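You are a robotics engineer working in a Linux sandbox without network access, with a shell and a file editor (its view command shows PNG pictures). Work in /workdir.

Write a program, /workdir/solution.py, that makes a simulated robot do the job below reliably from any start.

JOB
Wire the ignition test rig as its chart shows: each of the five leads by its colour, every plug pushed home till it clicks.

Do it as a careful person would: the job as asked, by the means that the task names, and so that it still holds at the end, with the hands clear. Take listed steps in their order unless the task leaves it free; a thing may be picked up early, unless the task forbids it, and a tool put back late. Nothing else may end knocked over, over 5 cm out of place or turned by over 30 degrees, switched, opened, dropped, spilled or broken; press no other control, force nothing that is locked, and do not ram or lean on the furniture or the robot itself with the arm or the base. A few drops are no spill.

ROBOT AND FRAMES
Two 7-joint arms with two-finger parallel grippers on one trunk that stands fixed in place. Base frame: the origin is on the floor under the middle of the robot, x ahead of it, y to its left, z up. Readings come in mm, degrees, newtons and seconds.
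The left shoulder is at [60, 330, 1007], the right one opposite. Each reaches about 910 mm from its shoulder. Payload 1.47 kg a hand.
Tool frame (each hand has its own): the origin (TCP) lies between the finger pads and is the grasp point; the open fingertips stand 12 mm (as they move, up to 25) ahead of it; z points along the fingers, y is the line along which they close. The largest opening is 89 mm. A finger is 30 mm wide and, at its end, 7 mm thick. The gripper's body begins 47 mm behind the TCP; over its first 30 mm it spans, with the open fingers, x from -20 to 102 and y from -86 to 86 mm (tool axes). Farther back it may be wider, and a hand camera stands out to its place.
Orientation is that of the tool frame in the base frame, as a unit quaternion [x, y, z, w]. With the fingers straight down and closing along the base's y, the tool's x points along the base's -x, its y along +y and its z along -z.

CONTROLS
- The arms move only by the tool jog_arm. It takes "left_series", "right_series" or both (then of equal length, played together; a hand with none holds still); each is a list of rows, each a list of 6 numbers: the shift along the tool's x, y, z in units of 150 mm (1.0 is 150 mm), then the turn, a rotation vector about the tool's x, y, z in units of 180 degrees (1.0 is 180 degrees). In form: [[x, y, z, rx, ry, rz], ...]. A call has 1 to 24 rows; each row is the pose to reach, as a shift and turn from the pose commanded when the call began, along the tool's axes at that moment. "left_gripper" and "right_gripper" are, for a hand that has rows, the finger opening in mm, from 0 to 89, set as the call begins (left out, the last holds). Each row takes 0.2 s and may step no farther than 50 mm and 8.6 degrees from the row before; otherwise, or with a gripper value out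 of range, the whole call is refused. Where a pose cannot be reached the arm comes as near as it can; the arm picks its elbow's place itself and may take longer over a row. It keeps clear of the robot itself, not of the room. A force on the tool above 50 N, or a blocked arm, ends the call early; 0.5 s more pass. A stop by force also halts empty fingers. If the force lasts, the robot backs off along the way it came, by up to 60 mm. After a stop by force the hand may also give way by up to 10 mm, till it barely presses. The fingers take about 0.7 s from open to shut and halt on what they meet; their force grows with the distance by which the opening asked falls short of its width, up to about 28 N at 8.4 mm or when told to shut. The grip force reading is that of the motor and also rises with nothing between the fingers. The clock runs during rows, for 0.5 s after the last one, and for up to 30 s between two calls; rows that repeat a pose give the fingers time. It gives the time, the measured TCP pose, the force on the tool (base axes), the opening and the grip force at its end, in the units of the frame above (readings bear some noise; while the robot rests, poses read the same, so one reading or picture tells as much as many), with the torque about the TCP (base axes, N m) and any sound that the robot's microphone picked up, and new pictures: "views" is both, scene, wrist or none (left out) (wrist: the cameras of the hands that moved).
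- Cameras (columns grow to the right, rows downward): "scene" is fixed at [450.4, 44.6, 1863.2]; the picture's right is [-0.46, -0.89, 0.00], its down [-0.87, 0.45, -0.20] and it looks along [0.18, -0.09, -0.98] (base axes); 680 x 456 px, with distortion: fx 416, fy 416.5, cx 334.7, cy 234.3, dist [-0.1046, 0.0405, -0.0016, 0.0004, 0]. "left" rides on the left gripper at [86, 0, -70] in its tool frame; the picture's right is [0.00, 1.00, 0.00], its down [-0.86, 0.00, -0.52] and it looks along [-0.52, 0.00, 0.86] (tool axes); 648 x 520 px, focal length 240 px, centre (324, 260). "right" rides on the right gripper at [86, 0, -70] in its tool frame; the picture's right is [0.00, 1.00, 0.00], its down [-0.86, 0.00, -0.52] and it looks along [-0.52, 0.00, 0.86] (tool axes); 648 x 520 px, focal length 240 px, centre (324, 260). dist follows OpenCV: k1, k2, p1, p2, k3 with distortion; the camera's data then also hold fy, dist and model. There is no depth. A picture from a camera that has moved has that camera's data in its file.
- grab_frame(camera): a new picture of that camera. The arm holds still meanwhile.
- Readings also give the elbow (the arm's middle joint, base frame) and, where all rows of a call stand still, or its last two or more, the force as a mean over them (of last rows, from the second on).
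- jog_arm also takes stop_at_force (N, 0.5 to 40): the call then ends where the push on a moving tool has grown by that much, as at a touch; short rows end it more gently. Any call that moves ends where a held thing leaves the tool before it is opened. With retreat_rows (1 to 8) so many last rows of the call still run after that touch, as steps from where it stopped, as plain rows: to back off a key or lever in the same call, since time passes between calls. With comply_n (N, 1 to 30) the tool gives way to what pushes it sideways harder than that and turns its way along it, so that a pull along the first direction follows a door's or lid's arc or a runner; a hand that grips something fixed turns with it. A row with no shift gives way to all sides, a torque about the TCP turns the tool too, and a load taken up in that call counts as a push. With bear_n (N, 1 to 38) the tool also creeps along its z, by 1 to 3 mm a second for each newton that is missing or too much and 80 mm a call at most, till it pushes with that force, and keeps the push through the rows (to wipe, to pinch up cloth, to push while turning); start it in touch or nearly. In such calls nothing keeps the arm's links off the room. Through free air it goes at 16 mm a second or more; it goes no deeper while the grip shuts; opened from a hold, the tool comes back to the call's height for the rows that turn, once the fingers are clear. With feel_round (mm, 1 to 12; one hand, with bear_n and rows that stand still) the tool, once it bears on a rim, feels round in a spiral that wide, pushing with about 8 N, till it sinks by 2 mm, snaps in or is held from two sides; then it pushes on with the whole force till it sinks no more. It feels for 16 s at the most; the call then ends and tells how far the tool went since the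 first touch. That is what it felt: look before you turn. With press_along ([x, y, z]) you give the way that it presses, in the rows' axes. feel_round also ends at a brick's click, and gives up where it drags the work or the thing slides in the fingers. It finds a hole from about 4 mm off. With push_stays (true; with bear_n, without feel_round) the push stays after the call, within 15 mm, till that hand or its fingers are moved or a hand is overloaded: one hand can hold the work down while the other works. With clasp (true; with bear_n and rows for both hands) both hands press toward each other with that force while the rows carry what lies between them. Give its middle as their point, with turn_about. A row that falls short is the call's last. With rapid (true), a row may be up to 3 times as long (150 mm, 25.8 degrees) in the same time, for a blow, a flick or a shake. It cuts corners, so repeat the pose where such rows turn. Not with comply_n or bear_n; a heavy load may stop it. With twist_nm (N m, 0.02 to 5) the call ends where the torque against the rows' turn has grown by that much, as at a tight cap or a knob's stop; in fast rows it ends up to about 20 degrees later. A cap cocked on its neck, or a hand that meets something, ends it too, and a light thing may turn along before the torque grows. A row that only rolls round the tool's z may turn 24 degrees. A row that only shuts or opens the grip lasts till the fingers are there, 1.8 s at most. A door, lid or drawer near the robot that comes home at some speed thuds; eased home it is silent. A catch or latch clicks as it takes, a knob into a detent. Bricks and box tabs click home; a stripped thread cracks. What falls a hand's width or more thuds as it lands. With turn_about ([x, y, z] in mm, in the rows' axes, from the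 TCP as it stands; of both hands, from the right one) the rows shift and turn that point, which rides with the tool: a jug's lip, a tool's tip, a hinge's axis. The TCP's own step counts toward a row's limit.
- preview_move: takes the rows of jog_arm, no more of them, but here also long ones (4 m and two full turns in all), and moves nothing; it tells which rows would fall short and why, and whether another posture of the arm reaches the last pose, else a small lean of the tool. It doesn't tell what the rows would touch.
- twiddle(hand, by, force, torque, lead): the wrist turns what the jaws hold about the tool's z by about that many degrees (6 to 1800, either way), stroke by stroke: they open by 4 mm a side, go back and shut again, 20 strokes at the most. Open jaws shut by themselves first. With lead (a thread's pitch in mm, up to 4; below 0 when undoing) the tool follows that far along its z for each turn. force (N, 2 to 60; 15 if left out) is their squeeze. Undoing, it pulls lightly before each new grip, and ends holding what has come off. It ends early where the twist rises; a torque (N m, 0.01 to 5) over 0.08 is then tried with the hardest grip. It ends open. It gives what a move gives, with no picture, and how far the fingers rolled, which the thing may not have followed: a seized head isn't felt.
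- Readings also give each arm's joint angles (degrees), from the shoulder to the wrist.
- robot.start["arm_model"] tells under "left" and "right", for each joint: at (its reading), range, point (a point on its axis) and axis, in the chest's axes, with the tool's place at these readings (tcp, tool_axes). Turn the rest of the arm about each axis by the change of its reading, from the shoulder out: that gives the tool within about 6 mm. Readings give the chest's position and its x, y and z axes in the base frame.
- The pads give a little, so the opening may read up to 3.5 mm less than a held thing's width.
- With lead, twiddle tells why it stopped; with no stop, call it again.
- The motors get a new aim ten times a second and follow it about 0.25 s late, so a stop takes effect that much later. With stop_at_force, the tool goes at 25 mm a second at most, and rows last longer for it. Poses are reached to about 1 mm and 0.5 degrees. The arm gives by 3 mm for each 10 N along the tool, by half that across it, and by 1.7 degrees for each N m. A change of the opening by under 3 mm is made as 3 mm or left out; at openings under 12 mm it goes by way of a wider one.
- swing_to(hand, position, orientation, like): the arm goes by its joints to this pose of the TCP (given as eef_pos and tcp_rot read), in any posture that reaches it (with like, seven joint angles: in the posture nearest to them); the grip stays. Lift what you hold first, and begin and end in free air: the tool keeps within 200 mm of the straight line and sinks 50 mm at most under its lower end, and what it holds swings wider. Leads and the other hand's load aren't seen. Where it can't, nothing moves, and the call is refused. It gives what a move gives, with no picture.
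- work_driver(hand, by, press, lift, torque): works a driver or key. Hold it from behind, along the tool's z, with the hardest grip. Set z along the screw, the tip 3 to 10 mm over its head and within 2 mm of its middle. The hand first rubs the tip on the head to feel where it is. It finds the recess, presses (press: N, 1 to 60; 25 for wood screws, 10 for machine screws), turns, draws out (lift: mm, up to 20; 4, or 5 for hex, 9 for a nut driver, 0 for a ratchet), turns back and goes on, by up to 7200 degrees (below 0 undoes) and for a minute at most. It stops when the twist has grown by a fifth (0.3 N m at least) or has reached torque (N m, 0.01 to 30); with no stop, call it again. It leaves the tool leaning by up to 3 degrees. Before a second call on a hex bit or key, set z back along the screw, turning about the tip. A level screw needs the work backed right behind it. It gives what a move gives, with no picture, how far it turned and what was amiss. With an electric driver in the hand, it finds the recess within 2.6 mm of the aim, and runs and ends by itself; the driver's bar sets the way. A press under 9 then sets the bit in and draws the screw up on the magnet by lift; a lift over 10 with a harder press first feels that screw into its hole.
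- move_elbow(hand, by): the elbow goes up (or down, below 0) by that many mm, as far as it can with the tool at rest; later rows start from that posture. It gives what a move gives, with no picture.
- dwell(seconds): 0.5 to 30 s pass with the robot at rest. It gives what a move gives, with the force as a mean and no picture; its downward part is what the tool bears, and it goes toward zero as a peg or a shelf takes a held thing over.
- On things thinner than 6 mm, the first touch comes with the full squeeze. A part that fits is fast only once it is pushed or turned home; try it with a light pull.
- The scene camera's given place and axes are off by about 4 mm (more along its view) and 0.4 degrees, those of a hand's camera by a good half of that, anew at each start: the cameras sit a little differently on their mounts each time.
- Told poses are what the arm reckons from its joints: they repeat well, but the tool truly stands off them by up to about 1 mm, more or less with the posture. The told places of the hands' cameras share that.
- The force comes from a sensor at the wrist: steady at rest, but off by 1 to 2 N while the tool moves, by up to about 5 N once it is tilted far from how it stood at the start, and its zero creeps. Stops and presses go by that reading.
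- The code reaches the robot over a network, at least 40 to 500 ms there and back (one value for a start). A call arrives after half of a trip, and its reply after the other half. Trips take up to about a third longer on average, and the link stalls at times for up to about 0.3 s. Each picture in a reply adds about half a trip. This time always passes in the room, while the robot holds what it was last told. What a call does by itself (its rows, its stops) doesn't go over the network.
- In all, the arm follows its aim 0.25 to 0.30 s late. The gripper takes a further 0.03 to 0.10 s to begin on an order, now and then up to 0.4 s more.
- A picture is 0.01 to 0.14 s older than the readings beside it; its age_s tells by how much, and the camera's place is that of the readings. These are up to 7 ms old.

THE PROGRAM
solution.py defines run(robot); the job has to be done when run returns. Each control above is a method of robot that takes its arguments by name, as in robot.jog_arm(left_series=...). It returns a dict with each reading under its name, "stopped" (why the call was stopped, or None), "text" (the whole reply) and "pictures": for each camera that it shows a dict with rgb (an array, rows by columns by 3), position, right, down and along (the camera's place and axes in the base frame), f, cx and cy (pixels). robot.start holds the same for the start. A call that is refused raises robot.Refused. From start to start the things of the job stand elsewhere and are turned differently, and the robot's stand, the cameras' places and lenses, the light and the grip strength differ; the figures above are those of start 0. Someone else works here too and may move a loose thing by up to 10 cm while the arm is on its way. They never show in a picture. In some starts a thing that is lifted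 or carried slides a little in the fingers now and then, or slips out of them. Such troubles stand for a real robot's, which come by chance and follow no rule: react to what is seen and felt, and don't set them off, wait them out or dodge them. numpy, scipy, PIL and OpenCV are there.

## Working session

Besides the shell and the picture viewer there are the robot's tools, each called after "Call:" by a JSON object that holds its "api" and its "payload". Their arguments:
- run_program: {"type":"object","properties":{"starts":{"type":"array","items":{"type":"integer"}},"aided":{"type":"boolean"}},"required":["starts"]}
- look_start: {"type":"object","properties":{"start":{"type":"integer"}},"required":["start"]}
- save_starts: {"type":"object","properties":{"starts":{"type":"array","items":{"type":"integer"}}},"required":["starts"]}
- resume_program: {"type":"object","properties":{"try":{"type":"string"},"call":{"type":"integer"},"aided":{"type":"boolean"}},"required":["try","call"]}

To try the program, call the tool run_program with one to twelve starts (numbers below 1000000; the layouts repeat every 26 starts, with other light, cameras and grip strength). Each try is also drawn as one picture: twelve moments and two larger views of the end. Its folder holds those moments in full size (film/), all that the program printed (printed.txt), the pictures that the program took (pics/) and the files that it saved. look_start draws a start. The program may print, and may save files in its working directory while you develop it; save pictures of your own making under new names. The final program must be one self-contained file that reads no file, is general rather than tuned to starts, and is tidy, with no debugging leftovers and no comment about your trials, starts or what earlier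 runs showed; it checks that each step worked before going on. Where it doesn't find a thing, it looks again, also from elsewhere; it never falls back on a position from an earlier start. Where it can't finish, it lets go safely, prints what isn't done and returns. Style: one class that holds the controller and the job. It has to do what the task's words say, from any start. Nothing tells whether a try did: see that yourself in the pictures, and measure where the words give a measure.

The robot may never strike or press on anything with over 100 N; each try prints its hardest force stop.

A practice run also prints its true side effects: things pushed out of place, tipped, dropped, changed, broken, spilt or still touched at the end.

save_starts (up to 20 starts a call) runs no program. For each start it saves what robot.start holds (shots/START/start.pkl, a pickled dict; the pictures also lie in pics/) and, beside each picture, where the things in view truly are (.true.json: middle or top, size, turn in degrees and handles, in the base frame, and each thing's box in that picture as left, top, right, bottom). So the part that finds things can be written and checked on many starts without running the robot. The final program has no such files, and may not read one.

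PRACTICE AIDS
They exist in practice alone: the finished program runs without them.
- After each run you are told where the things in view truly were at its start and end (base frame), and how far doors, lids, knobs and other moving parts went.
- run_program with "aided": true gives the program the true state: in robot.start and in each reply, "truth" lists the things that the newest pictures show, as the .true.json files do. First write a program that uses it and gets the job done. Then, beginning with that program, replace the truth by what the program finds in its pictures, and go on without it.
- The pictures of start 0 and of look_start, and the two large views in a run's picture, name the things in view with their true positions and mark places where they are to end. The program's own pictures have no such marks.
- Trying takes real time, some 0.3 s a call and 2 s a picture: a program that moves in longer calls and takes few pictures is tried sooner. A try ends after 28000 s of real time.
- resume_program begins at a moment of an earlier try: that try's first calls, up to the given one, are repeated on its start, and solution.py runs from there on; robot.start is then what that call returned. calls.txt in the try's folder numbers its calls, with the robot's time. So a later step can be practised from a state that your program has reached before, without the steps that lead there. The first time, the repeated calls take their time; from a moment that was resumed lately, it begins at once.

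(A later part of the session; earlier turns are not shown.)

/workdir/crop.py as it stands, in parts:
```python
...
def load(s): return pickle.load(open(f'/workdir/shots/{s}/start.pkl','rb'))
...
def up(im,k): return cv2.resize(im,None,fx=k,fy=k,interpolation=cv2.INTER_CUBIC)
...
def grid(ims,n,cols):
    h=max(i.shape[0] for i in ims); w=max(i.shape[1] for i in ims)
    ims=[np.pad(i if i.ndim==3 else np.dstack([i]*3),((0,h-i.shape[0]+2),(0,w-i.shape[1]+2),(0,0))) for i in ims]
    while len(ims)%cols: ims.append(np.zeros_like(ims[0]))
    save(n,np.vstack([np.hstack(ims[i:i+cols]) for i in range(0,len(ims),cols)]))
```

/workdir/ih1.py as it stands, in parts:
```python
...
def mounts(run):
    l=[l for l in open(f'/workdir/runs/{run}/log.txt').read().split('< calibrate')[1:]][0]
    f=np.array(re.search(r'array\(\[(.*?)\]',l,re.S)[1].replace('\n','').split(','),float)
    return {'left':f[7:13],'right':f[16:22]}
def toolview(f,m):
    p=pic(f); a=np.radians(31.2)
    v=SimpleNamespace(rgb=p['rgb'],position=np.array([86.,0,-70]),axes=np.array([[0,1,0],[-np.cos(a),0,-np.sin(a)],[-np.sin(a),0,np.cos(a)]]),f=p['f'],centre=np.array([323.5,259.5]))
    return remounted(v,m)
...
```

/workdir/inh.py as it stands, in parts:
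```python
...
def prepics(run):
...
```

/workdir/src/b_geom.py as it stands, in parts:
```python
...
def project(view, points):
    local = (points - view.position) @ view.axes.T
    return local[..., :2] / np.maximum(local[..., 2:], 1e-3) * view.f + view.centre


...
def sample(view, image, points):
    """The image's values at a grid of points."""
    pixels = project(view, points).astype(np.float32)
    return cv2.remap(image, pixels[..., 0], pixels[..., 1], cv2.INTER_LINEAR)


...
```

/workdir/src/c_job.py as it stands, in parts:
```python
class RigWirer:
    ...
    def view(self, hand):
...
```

```bash
cd /workdir && cat src/z_dev.py && cat summ.py && cat see.py && cat ih1.py && cat ih2.py && nproc && free -g
```

```text
# ---- development harness ----
import functools, traceback, time, pickle
np.set_printoptions(precision=1, suppress=True, linewidth=200)
_LOG = None
_N = [0, 0]
def _log(*a):
    _LOG.write('  ' * _N[1] + ' '.join(str(x) for x in a) + '\n'); _LOG.flush()
def _f(v):
    if isinstance(v, SimpleNamespace):
        if hasattr(v, 'quality'): return f"{v.colour}({v.middle[0]:.0f},{v.middle[1]:.0f},{v.yaw:.0f} q{v.quality:.2f}{'?' if v.doubt else ''} c{np.round(clutter_beside(v)).astype(int).tolist()})"
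        return '{' + ' '.join(f'{k}={_f(x)}' for k, x in vars(v).items() if k not in ('rgb', 'top')) + '}'
    if isinstance(v, (list, tuple)): return '[' + ' '.join(map(_f, v)) + ']'
    if isinstance(v, float): return f'{v:.1f}'
    return str(v)
class _Robot:
    def __init__(s, r): s.r = r; s.start = r.start; s.Refused = r.Refused; s.w = None
    def __getattr__(s, name):
        fn = getattr(s.r, name)
        def call(**k):
            _N[0] += 1
            r = fn(**k)
            if name == 'grab_frame': _log(f'#{_N[0]} pic', k['camera']); return r
            hands = [h for h in SIDES if h + '_series' in k or k.get('hand') == h]
            opts = {a: b for a, b in k.items() if 'series' not in a and a not in ('like', 'orientation', 'position')}
            ex = [l[:170] for l in r['text'].split('\n') if not any(w in l for w in ('eef_pos', 'tcp_rot', 'joint angles', 'joints allow', 'elbow:', 'chest', 'clock', 'opening:', 'grip_force', 'wrist_force', 'torque:', 'mean force', 'as much as was asked'))]
            old = s.w.readings; s.w.readings = {**old, **r}
            txt = ' | '.join(f"{h[0]} {s.w.pose(h)} F{r[h+'_wrist_force']} o{r[h+'_opening']}" for h in hands)
            s.w.readings = old
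            _log(f'#{_N[0]} t{r["clock"]:.0f}', txt, ' '.join(f'{a[-7:]}={b}' for a, b in opts.items()), ex or '')
            return r
        return call
def _wrap(name):
    fn = getattr(RigWirer, name)
    @functools.wraps(fn)
    def g(self, *a, **k):
        _log('>', name, _f(a)); _N[1] += 1
        try: r = fn(self, *a, **k)
        finally: _N[1] -= 1
        _log('<', name, _f(r), *( [self.fit, self.origin, self.rig_yaw] if name == 'calibrate' and hasattr(self, 'fit') else []))
        if name == 'survey': _log('= seated', sorted(self.seated), 'bench', self.bench.ravel())
        return r
    setattr(RigWirer, name, g)
for _n in ('find_rig calibrate read_chart survey hover comb pick_up put_down push_home carry_out unplug check_seats inspect rake drag_out').split():
    if hasattr(RigWirer, _n): _wrap(_n)
def run(robot):
    global _LOG
    _LOG = open('log.txt', 'w'); r = _Robot(robot); w = RigWirer(r); r.w = w
    try: w.do_job()
    except Exception: _log(traceback.format_exc()); print(traceback.format_exc()[-600:])
    print('seated', len(w.seated))
import sys,re,glob
def summ(path,full=False):
    L=open(path+'/log.txt').read().split('\n'); out=[]; cur=None; last=''; t=0; n=0
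    for l in L:
        s=l.strip()
        m=re.match(r'#(\d+) t(\d+)',s)
        if m: t=int(m[2]); n=int(m[1])
        if s.startswith('> carry_out'):
            m=re.search(r'plug=(\w+\(.*?\)) hand=(\w+) socket=(\d+) roll=(\S+) tow=(\[.?)',s)
            cur=[f"#{n} t{t} {m[1]} {m[2][0]}>{m[3]} r{m[4]}"+(' TOW' if m[5]!='[]' else '')] if m else [f'#{n} t{t} '+s[:100]]; out.append(cur); continue
        if s.startswith('< carry_out'): cur=None; continue
        if cur is None:
            if s.startswith('< survey') and (full or s=='< survey []'): out.append([s[:330]])
            elif any(k in s for k in('heard','stopped','short','Trace','Error','File','check_seats','unplug')): out.append([s[:200]])
            continue
        if s.startswith('< hover'):
            m=re.search(r'(q[\d.]+\?? c\[.*?\]).*?(pose=\[(.*?)\]|None)',s)
            cur.append('H:'+m[1]+(' FAIL' if m[2]=='None' else (f' L{float(m[3].split()[-1]):.0f}' if float(m[3].split()[-1]) else '')))
        elif s.startswith('> comb'): cur.append('COMB')
        elif s.startswith('< pick_up'): cur.append('P:'+re.sub(r'\s+',' ',s[10:]))
        elif s.startswith('< inspect'): cur.append('I:'+re.sub(r'\s+',' ',s[10:]))
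        elif s.startswith('> put_down'): cur.append('DOWN')
        elif s.startswith('> unplug'): cur.append('UNPLUG')
        elif s.startswith('< push_home'): cur.append('OK' if 'True' in s else 'MISS')
        elif m:
            if 'l_round' in s: cur.append('feel')
            if 'left the tool' in s: cur.append('LOST')
            if 'pop' in s: cur.append('POP')
            if 'thud' in s: cur.append('THUD')
            if 'short' in s: cur.append('SHORT')
            if 'gripper=0.0' in s and ' o12.8' not in s and ' o13' not in s and ' o12.4' not in s: cur.append(re.search(r' o[\d.]+',s)[0])
            if 'stopped' in s and 'left the tool' not in s: cur.append('STOP('+s[s.index('stopped'):][:60]+')')
        elif s.startswith('!'): cur.append(s)
    print('==',path,'t',t)
    for c in out: print(' ',' '.join(c))
if __name__=='__main__':
    for a in sys.argv[1:]:
        if a=='-f': continue
        for p in sorted(glob.glob(f'/workdir/runs/{a}')): summ(p,'-f' in sys.argv)
from crop import *
import re
def picmap(run):
    f=[x for x in sorted(glob.glob(f'/workdir/runs/{run}/pics/*.png'),key=lambda p:(int(p.split('/')[-1].split('_')[0]),p)) if not x.split('/')[-1].startswith('000')]
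    n=[int(m[1]) for m in re.finditer(r'#(\d+) pic',open(f'/workdir/runs/{run}/log.txt').read())]
    return dict(zip(n,f))
def near(m,n): return m[min(k for k in m if k>=n)] if n<=max(m) else m[max(m)]
if __name__=='__main__':
    # see.py cols zoom box run:n,n,n ...
    cols=int(sys.argv[1]); k=float(sys.argv[2]); box=None if sys.argv[3]=='-' else [int(v) for v in sys.argv[3].split(',')]
    ims=[]
    for a in sys.argv[4:]:
        run,ns=a.split(':'); m=picmap(run)
        for n in ns.split(','):
            im=rd(near(m,int(n)))[::-1,::-1]
            if box: im=im[box[1]:box[3],box[0]:box[2]]
            im=np.ascontiguousarray(up(im,k) if k!=1 else im); cv2.putText(im,f'{run[9:]}:{n}',(4,14),0,0.5,(255,255,0),1); ims.append(im)
    grid(ims,'a',cols)
from inh import *
exec(open('src/a_head.py').read()+open('src/b_geom.py').read(),globals())
import crop,time
def mounts(run):
    l=[l for l in open(f'/workdir/runs/{run}/log.txt').read().split('< calibrate')[1:]][0]
    f=np.array(re.search(r'array\(\[(.*?)\]',l,re.S)[1].replace('\n','').split(','),float)
    return {'left':f[7:13],'right':f[16:22]}
def toolview(f,m):
    p=pic(f); a=np.radians(31.2)
    v=SimpleNamespace(rgb=p['rgb'],position=np.array([86.,0,-70]),axes=np.array([[0,1,0],[-np.cos(a),0,-np.sin(a)],[-np.sin(a),0,np.cos(a)]]),f=p['f'],centre=np.array([323.5,259.5]))
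    return remounted(v,m)
if __name__=='__main__':
  ims=[]
  for run in sys.argv[1:]:
    M=mounts(run)
    for n,h,c,held,f in prepics(run):
        v=toolview(f,M[h])
        al,ac=grid(np.arange(42,-42,-0.2),np.arange(-9,9,0.2))
        P=held+al[...,None]*np.array([-1,0,0])+ac[...,None]*np.array([0,-1,0])
        im=np.clip(sample(v,v.rgb,P)*1.8,0,255).astype(np.uint8)
        for s in (29,21.5,-15,-21,-25,-30): im[int((42-s)*5),:8]=255
        im[:,45][::4]=255
        ims.append(np.ascontiguousarray(up(im,1.7)))
  crop.grid(ims,'a',12)
from ih1 import *
ims=[]
for run in sys.argv[1:]:
    M=mounts(run)
    for n,h,c,held,f in prepics(run):
        v=toolview(f,M[h]); pts,a,b=sight_held_plug(v,c,held)
        print(run[9:],n,c,held[2],held[0]-pts[:,0],round(float(a),2),round(float(b),2))
2
               total        used        free      shared  buff/cache   available
Mem:               3           0           3           0           0           3
Swap:              0           0           0
```

```bash
cd /workdir && cat inh.py crop.py && python3 summ.py '010_*' && ls runs && ls runs/010_start25
```

```text
from see import *
def prepics(run):
    m=picmap(run); out=[]; col=None; inpush=False
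    for l in open(f'/workdir/runs/{run}/log.txt'):
        s=l.strip()
        if s.startswith('> carry_out'): col=re.search(r'plug=(\w+)',s)[1]
        if s.startswith('> push_home'): inpush=True; held=np.array(re.search(r'\[(?:left|right) \[(.*?)\]',s)[1].split(),float)
        if s.startswith('< push_home'): inpush=False
        k=re.match(r'#(\d+) pic (\w+)',s)
        if k and inpush: out.append((int(k[1]),k[2],col,held,m[int(k[1])]))
    return out
if __name__=='__main__':
    ims=[]
    for run in sys.argv[1:]:
        for n,h,c,held,f in prepics(run):
            im=np.ascontiguousarray(up(rd(f)[::-1,::-1][145:265,298:350],3)); cv2.putText(im,f'{n}{h[0]}',(4,14),0,0.5,(255,255,0),1); ims.append(im)
    grid(ims,'a',12)
import sys,cv2,pickle,numpy as np
def load(s): return pickle.load(open(f'/workdir/shots/{s}/start.pkl','rb'))
def save(n,im): cv2.imwrite(f'/workdir/v/{n}.png',im[...,::-1] if im.ndim==3 else im)
def up(im,k): return cv2.resize(im,None,fx=k,fy=k,interpolation=cv2.INTER_CUBIC)
def rd(p): return cv2.imread(p)[...,::-1]
def sheet(paths,n,cols=2,flip=True,k=1,box=None):
    ims=[]
    for p in paths:
        im=rd(p)
        if flip and 'scene' not in p: im=im[::-1,::-1]
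        if box: im=im[box[1]:box[3],box[0]:box[2]]
        im=np.ascontiguousarray(up(im,k) if k!=1 else im)
        cv2.putText(im,p.split('/')[-1][:-4],(4,14),0,0.5,(255,255,0),1)
        ims.append(im)
    h=max(i.shape[0] for i in ims); w=max(i.shape[1] for i in ims)
    ims=[np.pad(i,((0,h-i.shape[0]),(0,w-i.shape[1]),(0,0))) for i in ims]
    while len(ims)%cols: ims.append(np.zeros_like(ims[0]))
    save(n,np.vstack([np.hstack(ims[i:i+cols]) for i in range(0,len(ims),cols)]))
def camR(p): return np.array([p['right'],p['down'],p['along']],float)
def proj(p,P):
    c=(np.asarray(P,float)-p['position'])@camR(p).T
    x=c[...,0]/c[...,2]; y=c[...,1]/c[...,2]
    if 'dist' in p:
        k1,k2,p1,p2,k3=p['dist']; r2=x*x+y*y; g=1+k1*r2+k2*r2**2+k3*r2**3
        x,y=x*g+2*p1*x*y+p2*(r2+2*x*x),y*g+p1*(r2+2*y*y)+2*p2*x*y
    return np.stack([p['f']*x+p['cx'],p.get('fy',p['f'])*y+p['cy']],-1)
def warp(p,o,du,dv,w,h,interp=cv2.INTER_CUBIC):
    u,v=np.meshgrid(np.arange(w),np.arange(h))
    P=np.array(o,float)+u[...,None]*np.array(du,float)+v[...,None]*np.array(dv,float)
    m=proj(p,P).astype(np.float32)
    return cv2.remap(p['rgb'],m[...,0],m[...,1],interp)
import json,glob
np.set_printoptions(precision=2,suppress=True,linewidth=200)
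def pic(path):
    p=json.load(open(path[:-4]+'.json')); p['rgb']=np.ascontiguousarray(rd(path)); return p
def pics(run,h): return [pic(f) for f in sorted(glob.glob(f'/workdir/runs/{run}/pics/*_{h}.png'))]
def grid(ims,n,cols):
    h=max(i.shape[0] for i in ims); w=max(i.shape[1] for i in ims)
    ims=[np.pad(i if i.ndim==3 else np.dstack([i]*3),((0,h-i.shape[0]+2),(0,w-i.shape[1]+2),(0,0))) for i in ims]
    while len(ims)%cols: ims.append(np.zeros_like(ims[0]))
    save(n,np.vstack([np.hstack(ims[i:i+cols]) for i in range(0,len(ims),cols)]))
== /workdir/runs/010_start25 t 811
  #24 t34 green(-56,-273,-86 q0.74 c[0, 0]) r>5 r0 H:q0.85 c[0, 0] L5 P:[-6. 0. 20.6] OK
  #43 t78 green(-93,198,115 q0.75 c[0, 11]) l>1 r0 H:q0.88 c[0, 0] P:[-6. 0. 19.1] OK
  #60 t117 red(-139,-74,-90 q0.82 c[0, 0]) r>9 r0 H:q0.84 c[0, 0] P:[-6. 0. 19.1] OK
  #77 t161 blue(-159,-420,-85 q0.83 c[0, 0]) r>7 r0 H:q0.87 c[0, 0] P:[-6. 0. 19.1] OK
  #94 t204 blue(-192,118,91 q0.84 c[0, 0]) l>3 r0 H:q0.88 c[0, 0] P:[-6. 0. 19.1] OK
  #111 t242 yellow(-74,313,94 q0.86 c[0, 0]) l>0 r0 TOW H:q0.89 c[0, 0] P:[-6. 0. 19.1] OK
  #129 t302 yellow(-95,13,-56 q0.85 c[0, 0]) l>2 r0 H:q0.88 c[0, 0] P:[-6. 0. 19.1] OK
  #149 t353 red(-160,73,91 q0.76 c[19, 74]) l>6 r0 H:q0.75? c[0, 76] P:[-6. 0. 22.7] feel STOP(stopped in row 3 (left hand): it sank and bears again, or is) feel STOP(stopped in row 3 (left hand): it sank and bears again, or is) MISS DOWN
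  #178 t438 red(-108,-75,-4 q0.83 c[0, 0]) l>6 r0 H:q0.86 c[0, 0] P:[-6. 0. 19.1] feel feel STOP(stopped in row 3 (left hand): it sank and bears again, or is) MISS DOWN
  #207 t520 red(-94,-89,-9 q0.83 c[0, 0]) l>6 r0 H:q0.86 c[0, 0] P:[-6. 0. 19.1] feel STOP(stopped in row 3 (left hand): it sank and bears again, or is) feel STOP(stopped in row 3 (left hand): it sank and bears again, or is) MISS DOWN
  #236 t597 red(-96,-102,-16 q0.81 c[0, 0]) l>6 r0 H:q0.87 c[0, 0] P:[-6. 0. 19.1] feel OK
  #254 t649 black(-285,-447,0 q0.77? c[0, 0]) r>8 r0 H:q0.77? c[0, 0] FAIL P:None
  #259 t656 black(-231,260,91 q0.78 c[0, 0]) l>4 r0 H:q0.81 c[0, 0] P:[-6. 0. 19.1] OK
  #276 t699 black(-286,-447,0 q0.77? c[0, 0]) r>8 r0 H:q0.77? c[0, 0] FAIL P:None
  #281 t706 black(-286,-447,0 q0.77? c[0, 0]) r>8 r0 H:q0.77? c[0, 0] FAIL P:None
  #286 t712 black(-285,-447,0 q0.77? c[0, 0]) r>8 r0 H:q0.77? c[0, 0] FAIL P:None
  #291 t719 black(-286,-447,0 q0.77? c[0, 0]) r>8 r0 H:q0.77? c[0, 0] FAIL P:None
  #296 t726 black(-285,-447,0 q0.77? c[0, 0]) r>8 r0 H:q0.77? c[0, 0] FAIL P:None
  #301 t732 black(-286,-447,0 q0.77? c[0, 0]) r>8 r0 H:q0.77? c[0, 0] FAIL P:None
  #306 t739 black(-286,-447,0 q0.78? c[0, 0]) r>8 r0 H:q0.78? c[0, 0] FAIL P:None
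  #311 t746 black(-286,-447,0 q0.77? c[0, 0]) r>8 r0 H:q0.77? c[0, 0] FAIL P:None
  #316 t752 black(-286,-447,0 q0.77? c[0, 0]) r>8 r0 H:q0.77? c[0, 0] FAIL P:None
  #321 t759 black(-286,-447,0 q0.78? c[0, 0]) r>8 r0 H:q0.78? c[0, 0] FAIL P:None
  #326 t766 black(-286,-447,0 q0.78? c[0, 0]) r>8 r0 H:q0.78? c[0, 0] FAIL P:None
  #331 t772 black(-285,-447,0 q0.77? c[0, 0]) r>8 r0 H:q0.77? c[0, 0] FAIL P:None
  #336 t779 black(-285,-447,0 q0.77? c[0, 0]) r>8 r0 H:q0.77? c[0, 0] FAIL P:None
  #341 t785 black(-286,-447,0 q0.78? c[0, 0]) r>8 r0 H:q0.78? c[0, 0] FAIL P:None
  #346 t792 black(-286,-447,0 q0.78? c[0, 0]) r>8 r0 H:q0.78? c[0, 0] FAIL P:None
  #351 t799 black(-286,-447,0 q0.78? c[0, 0]) r>8 r0 H:q0.78? c[0, 0] FAIL P:None
  #356 t805 black(-285,-447,0 q0.77? c[0, 0]) r>8 r0 H:q0.77? c[0, 0] FAIL P:None
== /workdir/runs/010_start3 t 806
  #24 t37 green(-85,122,94 q0.78 c[0, 0]) l>1 r0 H:q0.88 c[0, 0] P:[-6. 0. 19.1] OK
  #43 t80 red(-187,438,98 q0.86 c[0, 0]) l>6 r0 H:q0.87 c[0, 0] P:[-6. 0. 19.1] OK
  #61 t139 blue(-134,-375,-66 q0.83 c[0, 0]) r>7 r0 H:q0.87 c[0, 0] P:[-6. 0. 19.1] OK
  #78 t182 red(-111,-33,-106 q0.74 c[42, 114]) r>9 r0 H:q0.74 c[0, 157] P:None
  #87 t200 blue(-159,78,66 q0.83 c[125, 13]) l>3 r0 H:q0.88 c[125, 12] P:[-6. 0. 23.3] OK
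  #104 t239 red(-95,-32,-78 q0.80 c[0, 0]) r>9 r0 H:q0.84 c[0, 0] P:[-6. 0. 19.1] OK
  #121 t286 black(-192,324,88 q0.75 c[0, 0]) l>4 r0 H:q0.85 c[0, 0] P:[-6. 0. 19.1] OK
  #138 t333 black(-221,-270,-65 q0.79 c[0, 0]) r>8 r0 H:q0.79 c[0, 0] P:[-6. 0. 19.1] OK
  #155 t374 yellow(-53,363,89 q0.85 c[0, 0]) l>0 r0 H:q0.88 c[0, 0] L-5 P:[-6. 0. 20.6] OK
  #172 t414 yellow(-67,8,-59 q0.86 c[0, 0]) l>2 r0 H:q0.88 c[0, 0] P:[-6. 0. 19.1] OK
  #189 t455 green(-120,-177,-73 q0.68 c[140, 51]) l>5 r0 SHORT H:q0.68 c[140, 51] FAIL P:None
  #193 t463 green(-121,-177,-73 q0.68 c[145, 54]) l>5 r0 H:q0.68 c[145, 54] FAIL P:None
  #198 t471 green(-121,-177,-73 q0.69 c[149, 56]) l>5 r0 H:q0.46 c[170, 62] COMB H:q0.69 c[163, 43] FAIL P:None
  #215 t511 green(-135,-165,-86 q0.56? c[123, 61]) r>5 r0 H:q0.62? c[176, 45] COMB H:q0.61 c[58, 0] P:None
  #232 t543 green(-139,-181,-98 q0.78 c[136, 0]) r>5 r0 H:q0.70? c[183, 0] P:None
  #241 t559 green(-143,-181,-101 q0.81 c[163, 0]) r>5 r0 H:q0.80 c[227, 0] P:None
  #250 t575 green(-143,-180,-101 q0.80 c[155, 0]) r>5 r0 H:q0.80 c[229, 0] P:None
  #259 t592 green(-143,-180,-102 q0.81 c[151, 0]) r>5 r0 H:q0.82 c[233, 0] P:None
  #268 t608 green(-144,-180,-102 q0.81 c[147, 0]) r>5 r0 H:q0.81 c[230, 0] P:None
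  #277 t625 green(-145,-179,-103 q0.82 c[161, 0]) r>5 r0 H:q0.82 c[228, 0] P:None
  #286 t641 green(-146,-179,-103 q0.83 c[171, 0]) r>5 r0 H:q0.84 c[226, 0] P:None
  #295 t658 green(-146,-179,-104 q0.84 c[180, 0]) r>5 r0 H:q0.83 c[229, 0] P:None
  #304 t674 green(-147,-178,-103 q0.84 c[176, 0]) r>5 r0 H:q0.84 c[207, 0] P:None
  #313 t690 green(-147,-178,-104 q0.83 c[183, 0]) r>5 r0 H:q0.84 c[224, 0] P:None
  #322 t707 green(-147,-179,-104 q0.84 c[182, 0]) r>5 r0 H:q0.84 c[221, 0] P:None
  #331 t723 green(-147,-179,-104 q0.84 c[189, 0]) r>5 r0 H:q0.85 c[229, 0] P:None
  #340 t740 green(-147,-179,-103 q0.83 c[186, 0]) r>5 r0 H:q0.84 c[234, 0] P:None
  #349 t756 green(-147,-179,-103 q0.83 c[174, 0]) r>5 r0 H:q0.84 c[223, 0] P:None
  #358 t773 green(-147,-179,-103 q0.83 c[176, 0]) r>5 r0 H:q0.85 c[212, 0] P:None
  #367 t789 green(-146,-179,-103 q0.83 c[158, 0]) r>5 r0 H:q0.85 c[202, 0] P:None
003_start0
004_start0
005_start0
006_start0
007_start0
008_start1
008_start10
008_start14
008_start2
008_start22
008_start5
008_start6
008_start7
009_start22
010_start25
010_start3
calls.txt
film
film.png
log.txt
pics
printed.txt
solution.py
```

```bash
cd /workdir && python3 ih1.py 010_start25 010_start3 && ls v
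```

```text
a.png
b.png
c.png
c0.png
c1.png
c2.png
c3.png
```

View /workdir/v/a.png

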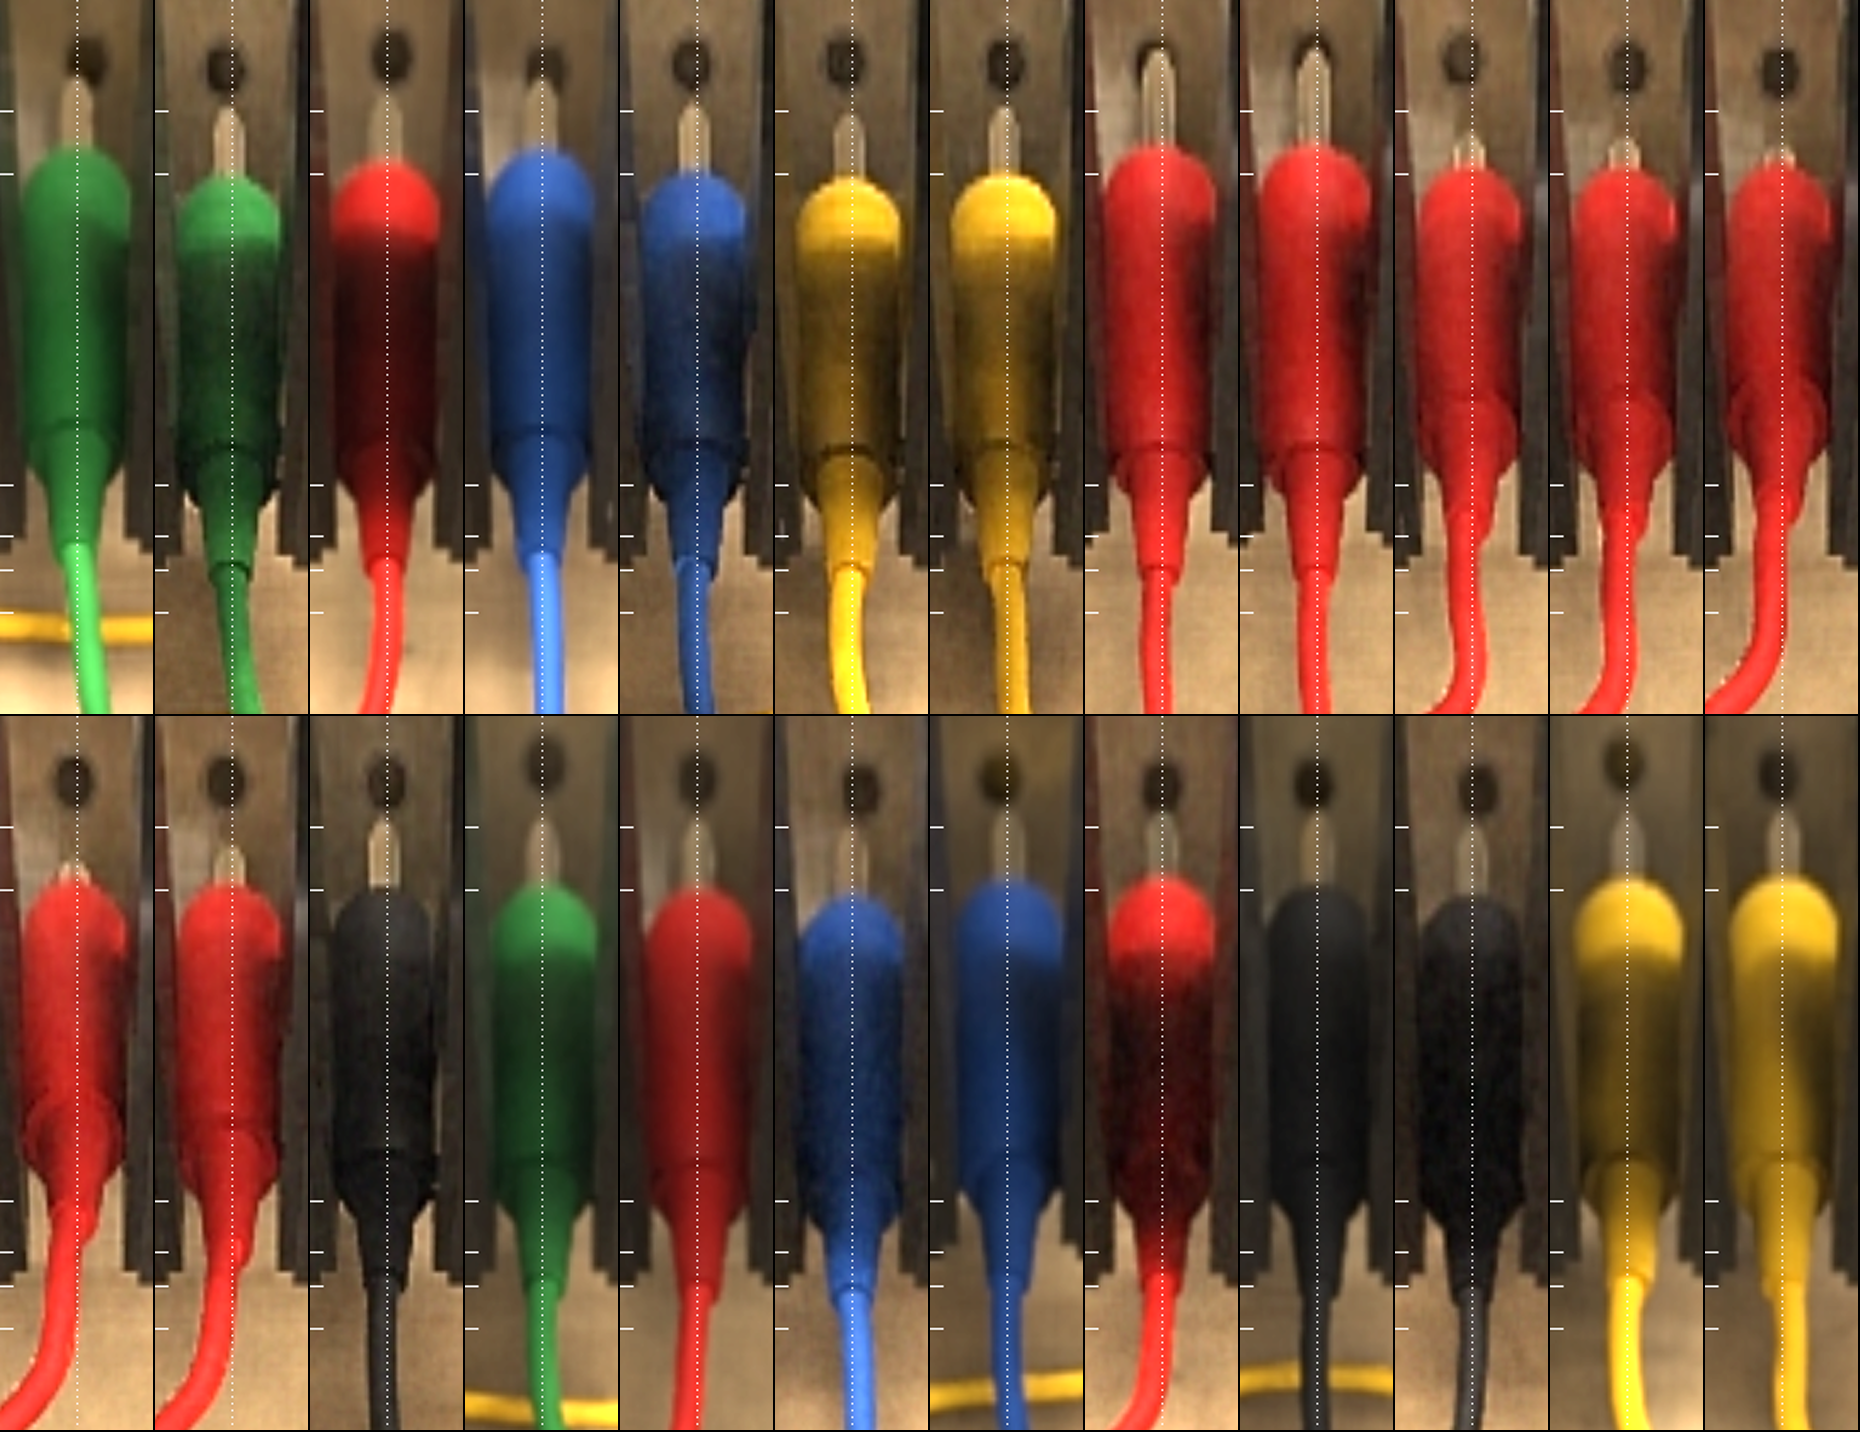

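```bash
cd /workdir && sed -n '/#149 /,/#182 /p' runs/010_start25/log.txt | cut -c1-330
```

```text
  #149 t353 l [-149.9  191.2  239.3    5.1    0.2   -0.1] F[0.0, -0.1, 0.3] o24.3 | r [-149.9 -189.9  240.5   -5.     0.1    0.1] F[0.4, -0.1, 0.4] o24.3 gripper=24.0 gripper=24.0 
  #150 pic left
  #151 pic right
< survey [red(-160,73,91 q0.76 c[19, 74]) black(-286,-447,0 q0.77? c[0, 0]) black(-231,260,91 q0.77 c[0, 0])]
= seated [0, 1, 2, 3, 5, 7, 9] bench [-316. -478.  120.  588.]
> carry_out [{plug=red(-160,73,91 q0.76 c[19, 74]) hand=left socket=6 roll=0 tow=[] cost=9.2}]
  > pick_up [left red(-160,73,91 q0.76 c[19, 74])]
    > hover [left red(-160,73,91 q0.76 c[19, 74])]
      #152 t358 l [-160.8   66.9  103.1   90.9    0.2    0.3] F[0.3, -0.2, 0.3] o24.3 | r [-274.6 -484.   259.5  -10.2    0.    -0.3] F[0.4, 0.0, 0.4] o24.3 gripper=24.0 gripper=24.0 
      #153 pic left
    < hover [red(-160,75,90 q0.75? c[0, 76]) {hand=left pose=[-160.3   68.8   25.2   90.     0.     0. ] held=[-6.   0.  18.7] opening=24 cost=0.7}]
    #154 t360 l [-159.7   68.7   45.2   90.    -0.2   -0.3] F[0.4, 0.0, 0.1] o24.3 gripper=24.0 
    #155 t362 l [-160.3   68.8   29.2   90.     0.2    0.1] F[0.4, -0.1, 0.7] o24.3 t_force=2.5 
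    #156 t363 l [-160.3   68.8   29.2   90.     0.2    0.1] F[0.6, 0.2, 0.6] o24.3  
    #157 t365 l [-160.3   68.8   29.2   90.     0.2    0. ] F[0.4, 0.1, 0.4] o12.8 gripper=0.0 
  < pick_up [-6.   0.  22.7]
  #158 t377 l [-54.8 -79.8  65.9   0.3  -0.2  -0.1] F[0.0, 0.4, 0.2] o12.8 t_force=6 
  > push_home [left [-6.   0.  22.7] 6 0]
    #159 t379 l [-43.7 -79.7  59.5  -0.4   0.5  -0.1] F[0.1, -0.1, 0.4] o12.8  
    #160 t380 l [-41.1 -80.5  59.9   0.1  -0.5  -0.1] F[-0.1, 0.4, 0.2] o12.8  
    #161 pic left
    #162 t383 l [-34.5 -80.7  58.9   0.   -0.6   0.1] F[0.2, 0.1, 0.6] o12.8 t_force=8 
    #163 t393 l [-26.  -79.8  56.9   0.3  -4.1  -0.3] F[-0.9, -0.3, 0.1] o12.8 bear_n=10 l_round=5 s_along=[-1, 0, 0] ['the left tool went since the first touch: [8.3, 1.2, -3.0]', 'stopped in row 3 (left hand): it sank and bears again, or is held from two sides; the commanded pose is now the measured one']
    #164 t396 l [-24.2 -80.2  56.7   0.2  -4.6   0.4] F[-0.8, 0.0, 1.3] o12.8 t_force=22 
    #165 t398 l [-40.6 -79.9  56.    0.3  -4.1  -0.2] F[0.6, 0.1, 0.2] o12.8  
    #166 t399 l [-43.  -79.9  59.9   0.1  -0.1  -0.1] F[0.1, 0.3, 0.4] o12.8  
    #167 t400 l [-41.  -80.   58.9  -0.3   0.2   0.3] F[0.4, -0.1, 0.4] o12.8  
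    #168 pic left
    #169 t403 l [-34.6 -80.8  58.9   0.    0.1   0.1] F[-0.5, 0.1, 0.1] o12.8 t_force=8 
    #170 t416 l [-26.3 -80.   56.4   0.2  -3.3   0.1] F[-0.1, 0.0, 0.1] o12.8 bear_n=10 l_round=5 s_along=[-1, 0, 0] ['the left tool went since the first touch: [8.0, 0.5, -3.3]', 'stopped in row 3 (left hand): it sank and bears again, or is held from two sides; the commanded pose is now the measured one']
    #171 t418 l [-25.8 -80.4  56.5   0.2  -3.8   0.5] F[-1.1, -1.2, 0.4] o12.8 t_force=22 
    #172 t420 l [-40.9 -79.2  55.9   0.4  -3.3   0.1] F[0.5, 0.4, 0.4] o12.8  
  < push_home False
  #173 t424 l [-121.4  -80.2   98.9   -0.2   -0.1    0.1] F[0.4, 0.4, 0.1] o12.8 t_force=6 
  > put_down [left [-6.   0.  22.7] red [-140.  -80.   76.]]
    #174 t429 l [-116.1  -73.    37.2    0.3    0.     0.1] F[0.1, -0.2, 0.8] o12.8 t_force=6 
    #175 t432 l [-117.1  -73.4   29.3   -0.3    0.3   -0.2] F[0.3, 0.3, 2.6] o12.8 t_force=3 
    #176 t433 l [-117.4  -73.3   28.5   -0.3    0.3   -0.2] F[0.4, 0.1, 0.8] o21.6 gripper=22.0 
    #177 t435 l [-117.5  -73.2  125.3   -0.3    0.3   -0.2] F[0.5, 0.0, 0.4] o21.6  
  < put_down None
< carry_out None
> survey [[-150 190 240 5 0 0]]
  #178 t438 l [-150.4  190.5  239.8    5.1   -0.1    0.1] F[0.4, 0.0, 0.6] o24.8 | r [-150.5 -189.8  240.8   -4.9   -0.1    0.1] F[0.4, -0.1, 0.4] o24.3 gripper=24.0 gripper=24.0 
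  #179 pic left
  #180 pic right
< survey [red(-108,-75,-4 q0.83 c[0, 0]) black(-231,260,91 q0.78 c[0, 0]) black(-286,-447,0 q0.77? c[0, 0])]
= seated [0, 1, 2, 3, 5, 7, 9] bench [-316. -478.  120.  588.]
> carry_out [{plug=red(-108,-75,-4 q0.83 c[0, 0]) hand=left socket=6 roll=0 tow=[] cost=3.3}]
  > pick_up [left red(-108,-75,-4 q0.83 c[0, 0])]
    > hover [left red(-108,-75,-4 q0.83 c[0, 0])]
      #181 t441 l [-113.7  -75.4  103.9   -3.8    0.    -0.1] F[0.3, -0.1, 0.5] o24.8 | r [-274.8 -483.7  258.1  -10.1    0.5    0. ] F[0.5, 0.2, 0.4] o24.3 gripper=24.0 gripper=24.0 
      #182 pic left
```

```bash
cd /workdir && cat > mt.py <<'E'
from crop import *
from scipy.spatial.transform import Rotation
for s in (0,3,7,12,25,33):
    st=load(s)
    for h in ('left','right'):
        p=st['pictures'][h]; R=Rotation.from_quat(st[h+'_tcp_rot']).as_matrix()
        print(s,h,(np.array(p['position'])-st[h+'_eef_pos'])@R, np.round(np.array(p['along'])@R*100,1), np.round(np.array(p['right'])@R*100,1),p['f'],p['cx'],p['cy'],p['rgb'].shape)
E
python3 mt.py
cat > ih3.py <<'E'
from ih1 import *
TINTS={"red":(1,-1.2,0),"yellow":(0,1,-1.5),"green":(-1,1.1,0),"blue":(-0.7,0,1),"black":(-1,0,0)}
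def sight(view,colour,held):
    along, across = grid(np.arange(-48, 44, 0.2), np.arange(-6, 6.1, 0.2))
    points = np.dstack([held[0] - along, across, np.full_like(along, held[2])])
    patch = sample(view, view.rgb.astype(np.float32), points)
    along, middle = along[:, 0], 30
    ground=np.median(view.rgb[::4,::4].reshape(-1,3),axis=0)
    ground=np.median(patch[along<-30].reshape(-1,3),axis=0)
    body=np.median(patch[np.abs(along)<14][:,20:41].reshape(-1,3),axis=0)
    w=body-ground*(body@ground)/(ground@ground) if colour!='black' else -ground
    tint=patch@w/np.linalg.norm(w)
    columns = np.r_[middle - 20:middle - 9, middle + 10:middle + 21]
    rows = np.flatnonzero((along > 8) & (along < 36))
    arc = rows[:, None] - np.round(0.019 * (columns - middle) ** 2).astype(int)
    st=lambda im: sum(im[arc - k, columns] - im[arc + k, columns] for k in (2, 4, 6)).mean(axis=1) / 3
    s1=st(tint); f1=along[rows[s1.argmax()]]
    s2=np.linalg.norm(st(patch),axis=1); f2=along[rows[(s2*(np.abs(along[rows]-f1)<2.5)).argmax()]]
    out=[]
    for mode in (0,1):
        if mode==0:
            rises = (tint[:, 2:] - tint[:, :-2]) / (np.ptp(tint[:, 5:-5], axis=1, keepdims=True) + 6)
        else:
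            d=patch[:,2:]-patch[:,:-2]; mag=np.linalg.norm(d,axis=2)
            rises=mag*np.tanh((d@w/np.linalg.norm(w))/(0.2*mag+0.1))/(np.linalg.norm(np.ptp(patch[:,5:-5],axis=1),axis=1,keepdims=True)+6)
        rises = np.pad(rises, ((0, 0), (21, 21)))
        centres = np.arange(-12, 13) + middle + 20
        widths = np.array([(rises[:, centres - half] - rises[:, centres + half]).max(axis=1) for half in range(25)])
        ahead = np.arange(-22, 31)
        halves = np.round(np.interp(ahead * 0.2, (-1.2, 0.6, 6.0), (1.7, 2.45, 3.2)) / 0.2).astype(int)
        rws = np.flatnonzero((along > max(f2 - 56, -43)) & (along < f2 - 36))
        fits = widths[halves, rws[:, None] + ahead].mean(axis=1) / 2
        out.append(along[rws[fits.argmax()]])
    return f1,f2,*out,widths
if __name__=='__main__':
  ims=[]
  for run in sys.argv[1:]:
    M=mounts(run)
    for n,h,c,held,f in prepics(run):
        v=toolview(f,M[h]); f1,f2,r1,r2,W=sight(v,c,held)
        print(f'{run[9:]}:{n} {c:6} {f1:.1f} {f2:.1f} | {r1:.1f} {r2:.1f} | {f1-r1:.1f} {f2-r1:.1f} {f2-r2:.1f}')
        ims.append(up(np.clip(W[:,40:200].T[::-1]*600,0,255).astype(np.uint8),3))
  crop.grid(ims,'a',12)
E
python3 ih3.py 010_start25 010_start3
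```

```text
0 left [ 85.2   1.5 -71. ] [-51.7   0.1  85.6] [  0.2 100.    0. ] 239.6 324.0 260.0 (520, 648, 3)
0 right [ 85.46  -0.4  -70.67] [-51.7   0.   85.6] [  0.2 100.    0.1] 239.6 324.0 260.0 (520, 648, 3)
3 left [ 86.9  -0.5 -70.7] [-51.6   0.1  85.7] [  0.2 100.    0. ] 239.6 324.0 260.0 (520, 648, 3)
3 right [ 85.3   0.2 -70.5] [-51.6   0.1  85.7] [  0.2 100.    0. ] 239.6 324.0 260.0 (520, 648, 3)
7 left [ 86.7  -0.1 -70.9] [-51.6  -0.1  85.7] [  0.  100.    0.1] 239.6 324.0 260.0 (520, 648, 3)
7 right [ 85.24   0.33 -70.53] [-51.6  -0.   85.7] [ -0.1 100.    0. ] 239.6 324.0 260.0 (520, 648, 3)
12 left [ 86.6   -0.93 -71.1 ] [-51.6  -0.   85.7] [  0. 100.   0.] 239.6 324.0 260.0 (520, 648, 3)
12 right [ 85.56   0.39 -70.37] [-51.6   0.1  85.7] [  0.1 100.   -0.1] 239.6 324.0 260.0 (520, 648, 3)
25 left [ 86.3  -0.8 -70.7] [-51.7   0.2  85.6] [ -0.1 100.   -0.3] 239.6 324.0 260.0 (520, 648, 3)
25 right [ 85.8   0.5 -70.1] [-51.7   0.2  85.6] [ -0.  100.   -0.2] 239.6 324.0 260.0 (520, 648, 3)
33 left [ 86.26  -1.   -70.77] [-51.8  -0.1  85.5] [ -0. 100.   0.] 239.6 324.0 260.0 (520, 648, 3)
33 right [ 85.8    0.63 -70.3 ] [-51.9   0.1  85.5] [  0.  100.   -0.1] 239.6 324.0 260.0 (520, 648, 3)
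25:38 green  24.8 25.0 | -23.6 -23.4 | 48.4 48.6 48.4
25:55 green  21.4 21.4 | -25.0 -26.8 | 46.4 46.4 48.2
25:72 red    22.8 23.2 | -25.8 -25.6 | 48.6 49.0 48.8
25:89 blue   24.6 24.6 | -24.8 -24.2 | 49.4 49.4 48.8
25:106 blue   22.0 21.8 | -25.8 -26.2 | 47.8 47.6 48.0
25:124 yellow 19.6 21.0 | -26.2 -22.4 | 45.8 47.2 43.4
25:144 yellow 20.2 21.6 | -29.4 -23.6 | 49.6 51.0 45.2
25:161 red    25.0 25.0 | -26.2 -26.2 | 51.2 51.2 51.2
25:168 red    25.0 25.2 | -26.4 -26.4 | 51.4 51.6 51.6
25:190 red    22.6 22.6 | -22.0 -22.0 | 44.6 44.6 44.6
25:197 red    22.6 22.4 | -22.0 -22.0 | 44.6 44.4 44.4
25:219 red    22.8 22.6 | -20.2 -20.0 | 43.0 42.8 42.6
25:226 red    22.8 22.6 | -20.6 -20.4 | 43.4 43.2 43.0
25:248 red    22.4 22.4 | -23.0 -23.0 | 45.4 45.4 45.4
25:271 black  22.4 22.4 | -25.8 -25.8 | 48.2 48.2 48.2
3:38 green  22.2 22.2 | -25.8 -26.2 | 48.0 48.0 48.4
3:56 red    21.6 22.0 | -26.4 -26.4 | 48.0 48.4 48.4
3:73 blue   20.8 21.0 | -27.2 -26.6 | 48.0 48.2 47.6
3:99 blue   23.0 23.0 | -25.2 -25.6 | 48.2 48.2 48.6
3:116 red    23.0 23.0 | -25.6 -25.6 | 48.6 48.6 48.6
3:133 black  22.4 22.4 | -26.2 -26.2 | 48.6 48.6 48.6
3:150 black  21.0 21.0 | -27.2 -27.2 | 48.2 48.2 48.2
3:167 yellow 21.4 22.8 | -25.4 -23.8 | 46.8 48.2 46.6
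3:184 yellow 21.6 23.2 | -26.2 -26.4 | 47.8 49.4 49.6
```

```bash
cd /workdir && cat > ih4.py <<'E'
from ih1 import *
ims=[]
for run in sys.argv[1:]:
    M=mounts(run)
    for n,h,c,held,f in prepics(run):
        if n not in (55,124,144,167,184,89,219,133): continue
        v=toolview(f,M[h])
        al,ac=grid(np.arange(-10,-38,-0.1),np.arange(-8,8,0.1))
        P=held+al[...,None]*np.array([-1,0,0])+ac[...,None]*np.array([0,-1,0])
        px=project(v,P).astype(np.float32)
        im=np.clip(cv2.remap(v.rgb,px[...,0],px[...,1],cv2.INTER_NEAREST)*1.5,0,255).astype(np.uint8)
        for s in (-15,-20,-25,-30): im[int((-10-s)*10),:8]=255
        ims.append(np.ascontiguousarray(up(im,1.3)))
crop.grid(ims,'a',8)
E
python3 ih4.py 010_start25 010_start3
```

```text
(no output)
```

View /workdir/v/a.png

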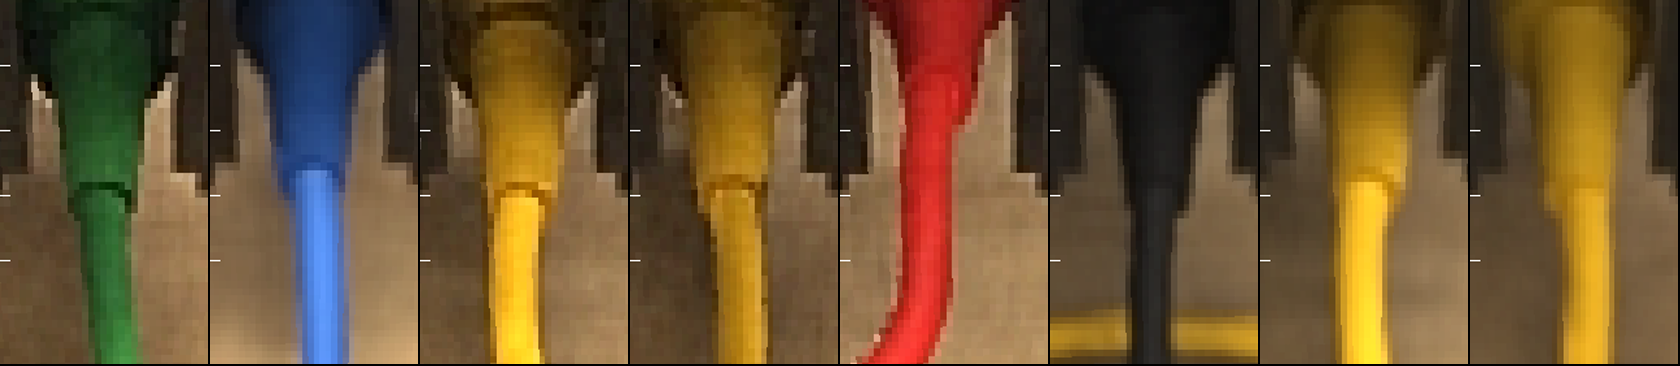

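```bash
cd /workdir && cat > ih3.py <<'E'
from ih1 import *
def sight(view,colour,held):
    along, across = grid(np.arange(-48, 44, 0.2), np.arange(-6, 6.1, 0.2))
    points = np.dstack([held[0] - along, across, np.full_like(along, held[2])])
    patch = sample(view, view.rgb.astype(np.float32), points)
    along, middle = along[:, 0], 30
    ground=np.median(patch[along<-30].reshape(-1,3),axis=0)
    body=np.median(patch[np.abs(along)<14][:,20:41].reshape(-1,3),axis=0)
    w=body-ground*(body@ground)/(ground@ground) if colour!='black' else -ground
    u=-(ground-body*(body@ground)/(body@body)) if colour!='black' else -ground
    tint=patch@w/np.linalg.norm(w); cover=patch@u/np.linalg.norm(u)
    columns = np.r_[middle - 20:middle - 9, middle + 10:middle + 21]
    rows = np.flatnonzero((along > 8) & (along < 36))
    arc = rows[:, None] - np.round(0.019 * (columns - middle) ** 2).astype(int)
    st=lambda im: sum(im[arc - k, columns] - im[arc + k, columns] for k in (2, 4, 6)).mean(axis=1) / 3
    s1=st(tint); f1=along[rows[s1.argmax()]]
    s2=np.linalg.norm(st(patch),axis=1); f2=along[rows[(s2*(np.abs(along[rows]-f1)<2.5)).argmax()]]
    out=[]
    def R(t): return (t[:, 2:] - t[:, :-2]) / (np.ptp(t[:, 5:-5], axis=1, keepdims=True) + 6)
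    L=np.log(patch+10); lw=np.log(body+10)-np.log(ground+10)
    if colour!='black': lw-=lw.mean()
    hue=L@lw/np.linalg.norm(lw)*40
    for rises in (R(tint),R(cover),R(hue),R(tint)+R(cover),R(tint)+R(cover)+R(hue)):
        rises = np.pad(rises, ((0, 0), (21, 21)))
        centres = np.arange(-12, 13) + middle + 20
        widths = np.array([(rises[:, centres - half] - rises[:, centres + half]).max(axis=1) for half in range(25)])
        widths/=np.linalg.norm(np.maximum(widths[6:20],0),axis=0)+1e-3
        ahead = np.arange(-22, 31)
        halves = np.round(np.interp(ahead * 0.2, (-1.2, 0.6, 6.0), (1.7, 2.45, 3.2)) / 0.2).astype(int)
        rws = np.flatnonzero((along > max(f2 - 56, -43)) & (along < f2 - 36))
        fits = widths[halves, rws[:, None] + ahead].mean(axis=1) / 2
        out.append(f2-along[rws[fits.argmax()]])
    return f2,out
if __name__=='__main__':
  for run in sys.argv[1:]:
    M=mounts(run)
    for n,h,c,held,f in prepics(run):
        v=toolview(f,M[h]); f2,o=sight(v,c,held)
        print(f'{run[9:]}:{n} {c:6} {f2:.1f}',np.array(o))
E
python3 ih3.py 010_start25 010_start3
```

```text
25:38 green  25.0 [48.4 49.6 47.8 49.4 48.8]
25:55 green  21.4 [46.8 48.2 44.8 47.6 47. ]
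25:72 red    23.2 [48.8 49.  48.  49.  48.6]
25:89 blue   24.6 [48.6 50.2 49.  49.6 49.4]
25:106 blue   21.8 [47.8 48.  46.6 47.8 47.2]
25:124 yellow 21.0 [47.4 47.4 47.  47.4 47.4]
25:144 yellow 21.6 [50.2 50.8 50.  50.6 50.2]
25:161 red    25.0 [51.2 51.4 50.8 51.2 51. ]
25:168 red    25.2 [51.4 51.6 51.  51.6 51.4]
25:190 red    22.6 [44.6 44.8 43.8 44.6 44.4]
25:197 red    22.4 [44.6 44.6 43.6 44.6 44.4]
25:219 red    22.6 [42.6 42.8 42.  42.8 42.6]
25:226 red    22.6 [43.2 43.2 42.6 43.2 43.2]
25:248 red    22.4 [45.4 46.  44.6 45.4 45. ]
25:271 black  22.4 [48.2 48.2 48.  48.2 48.2]
3:38 green  22.2 [47.6 48.4 45.4 48.2 47.6]
3:56 red    22.0 [48.4 48.6 47.8 48.6 48.4]
3:73 blue   21.0 [48.  48.8 48.2 48.6 48.4]
3:99 blue   23.0 [48.  48.6 47.  48.6 48. ]
3:116 red    23.0 [48.6 48.8 47.2 48.8 48.4]
3:133 black  22.4 [48.6 48.6 48.  48.6 48.4]
3:150 black  21.0 [48.2 48.2 47.8 48.2 48. ]
3:167 yellow 22.8 [48.2 48.2 48.4 48.4 48.4]
3:184 yellow 23.2 [49.4 49.4 48.8 49.4 49.2]
```

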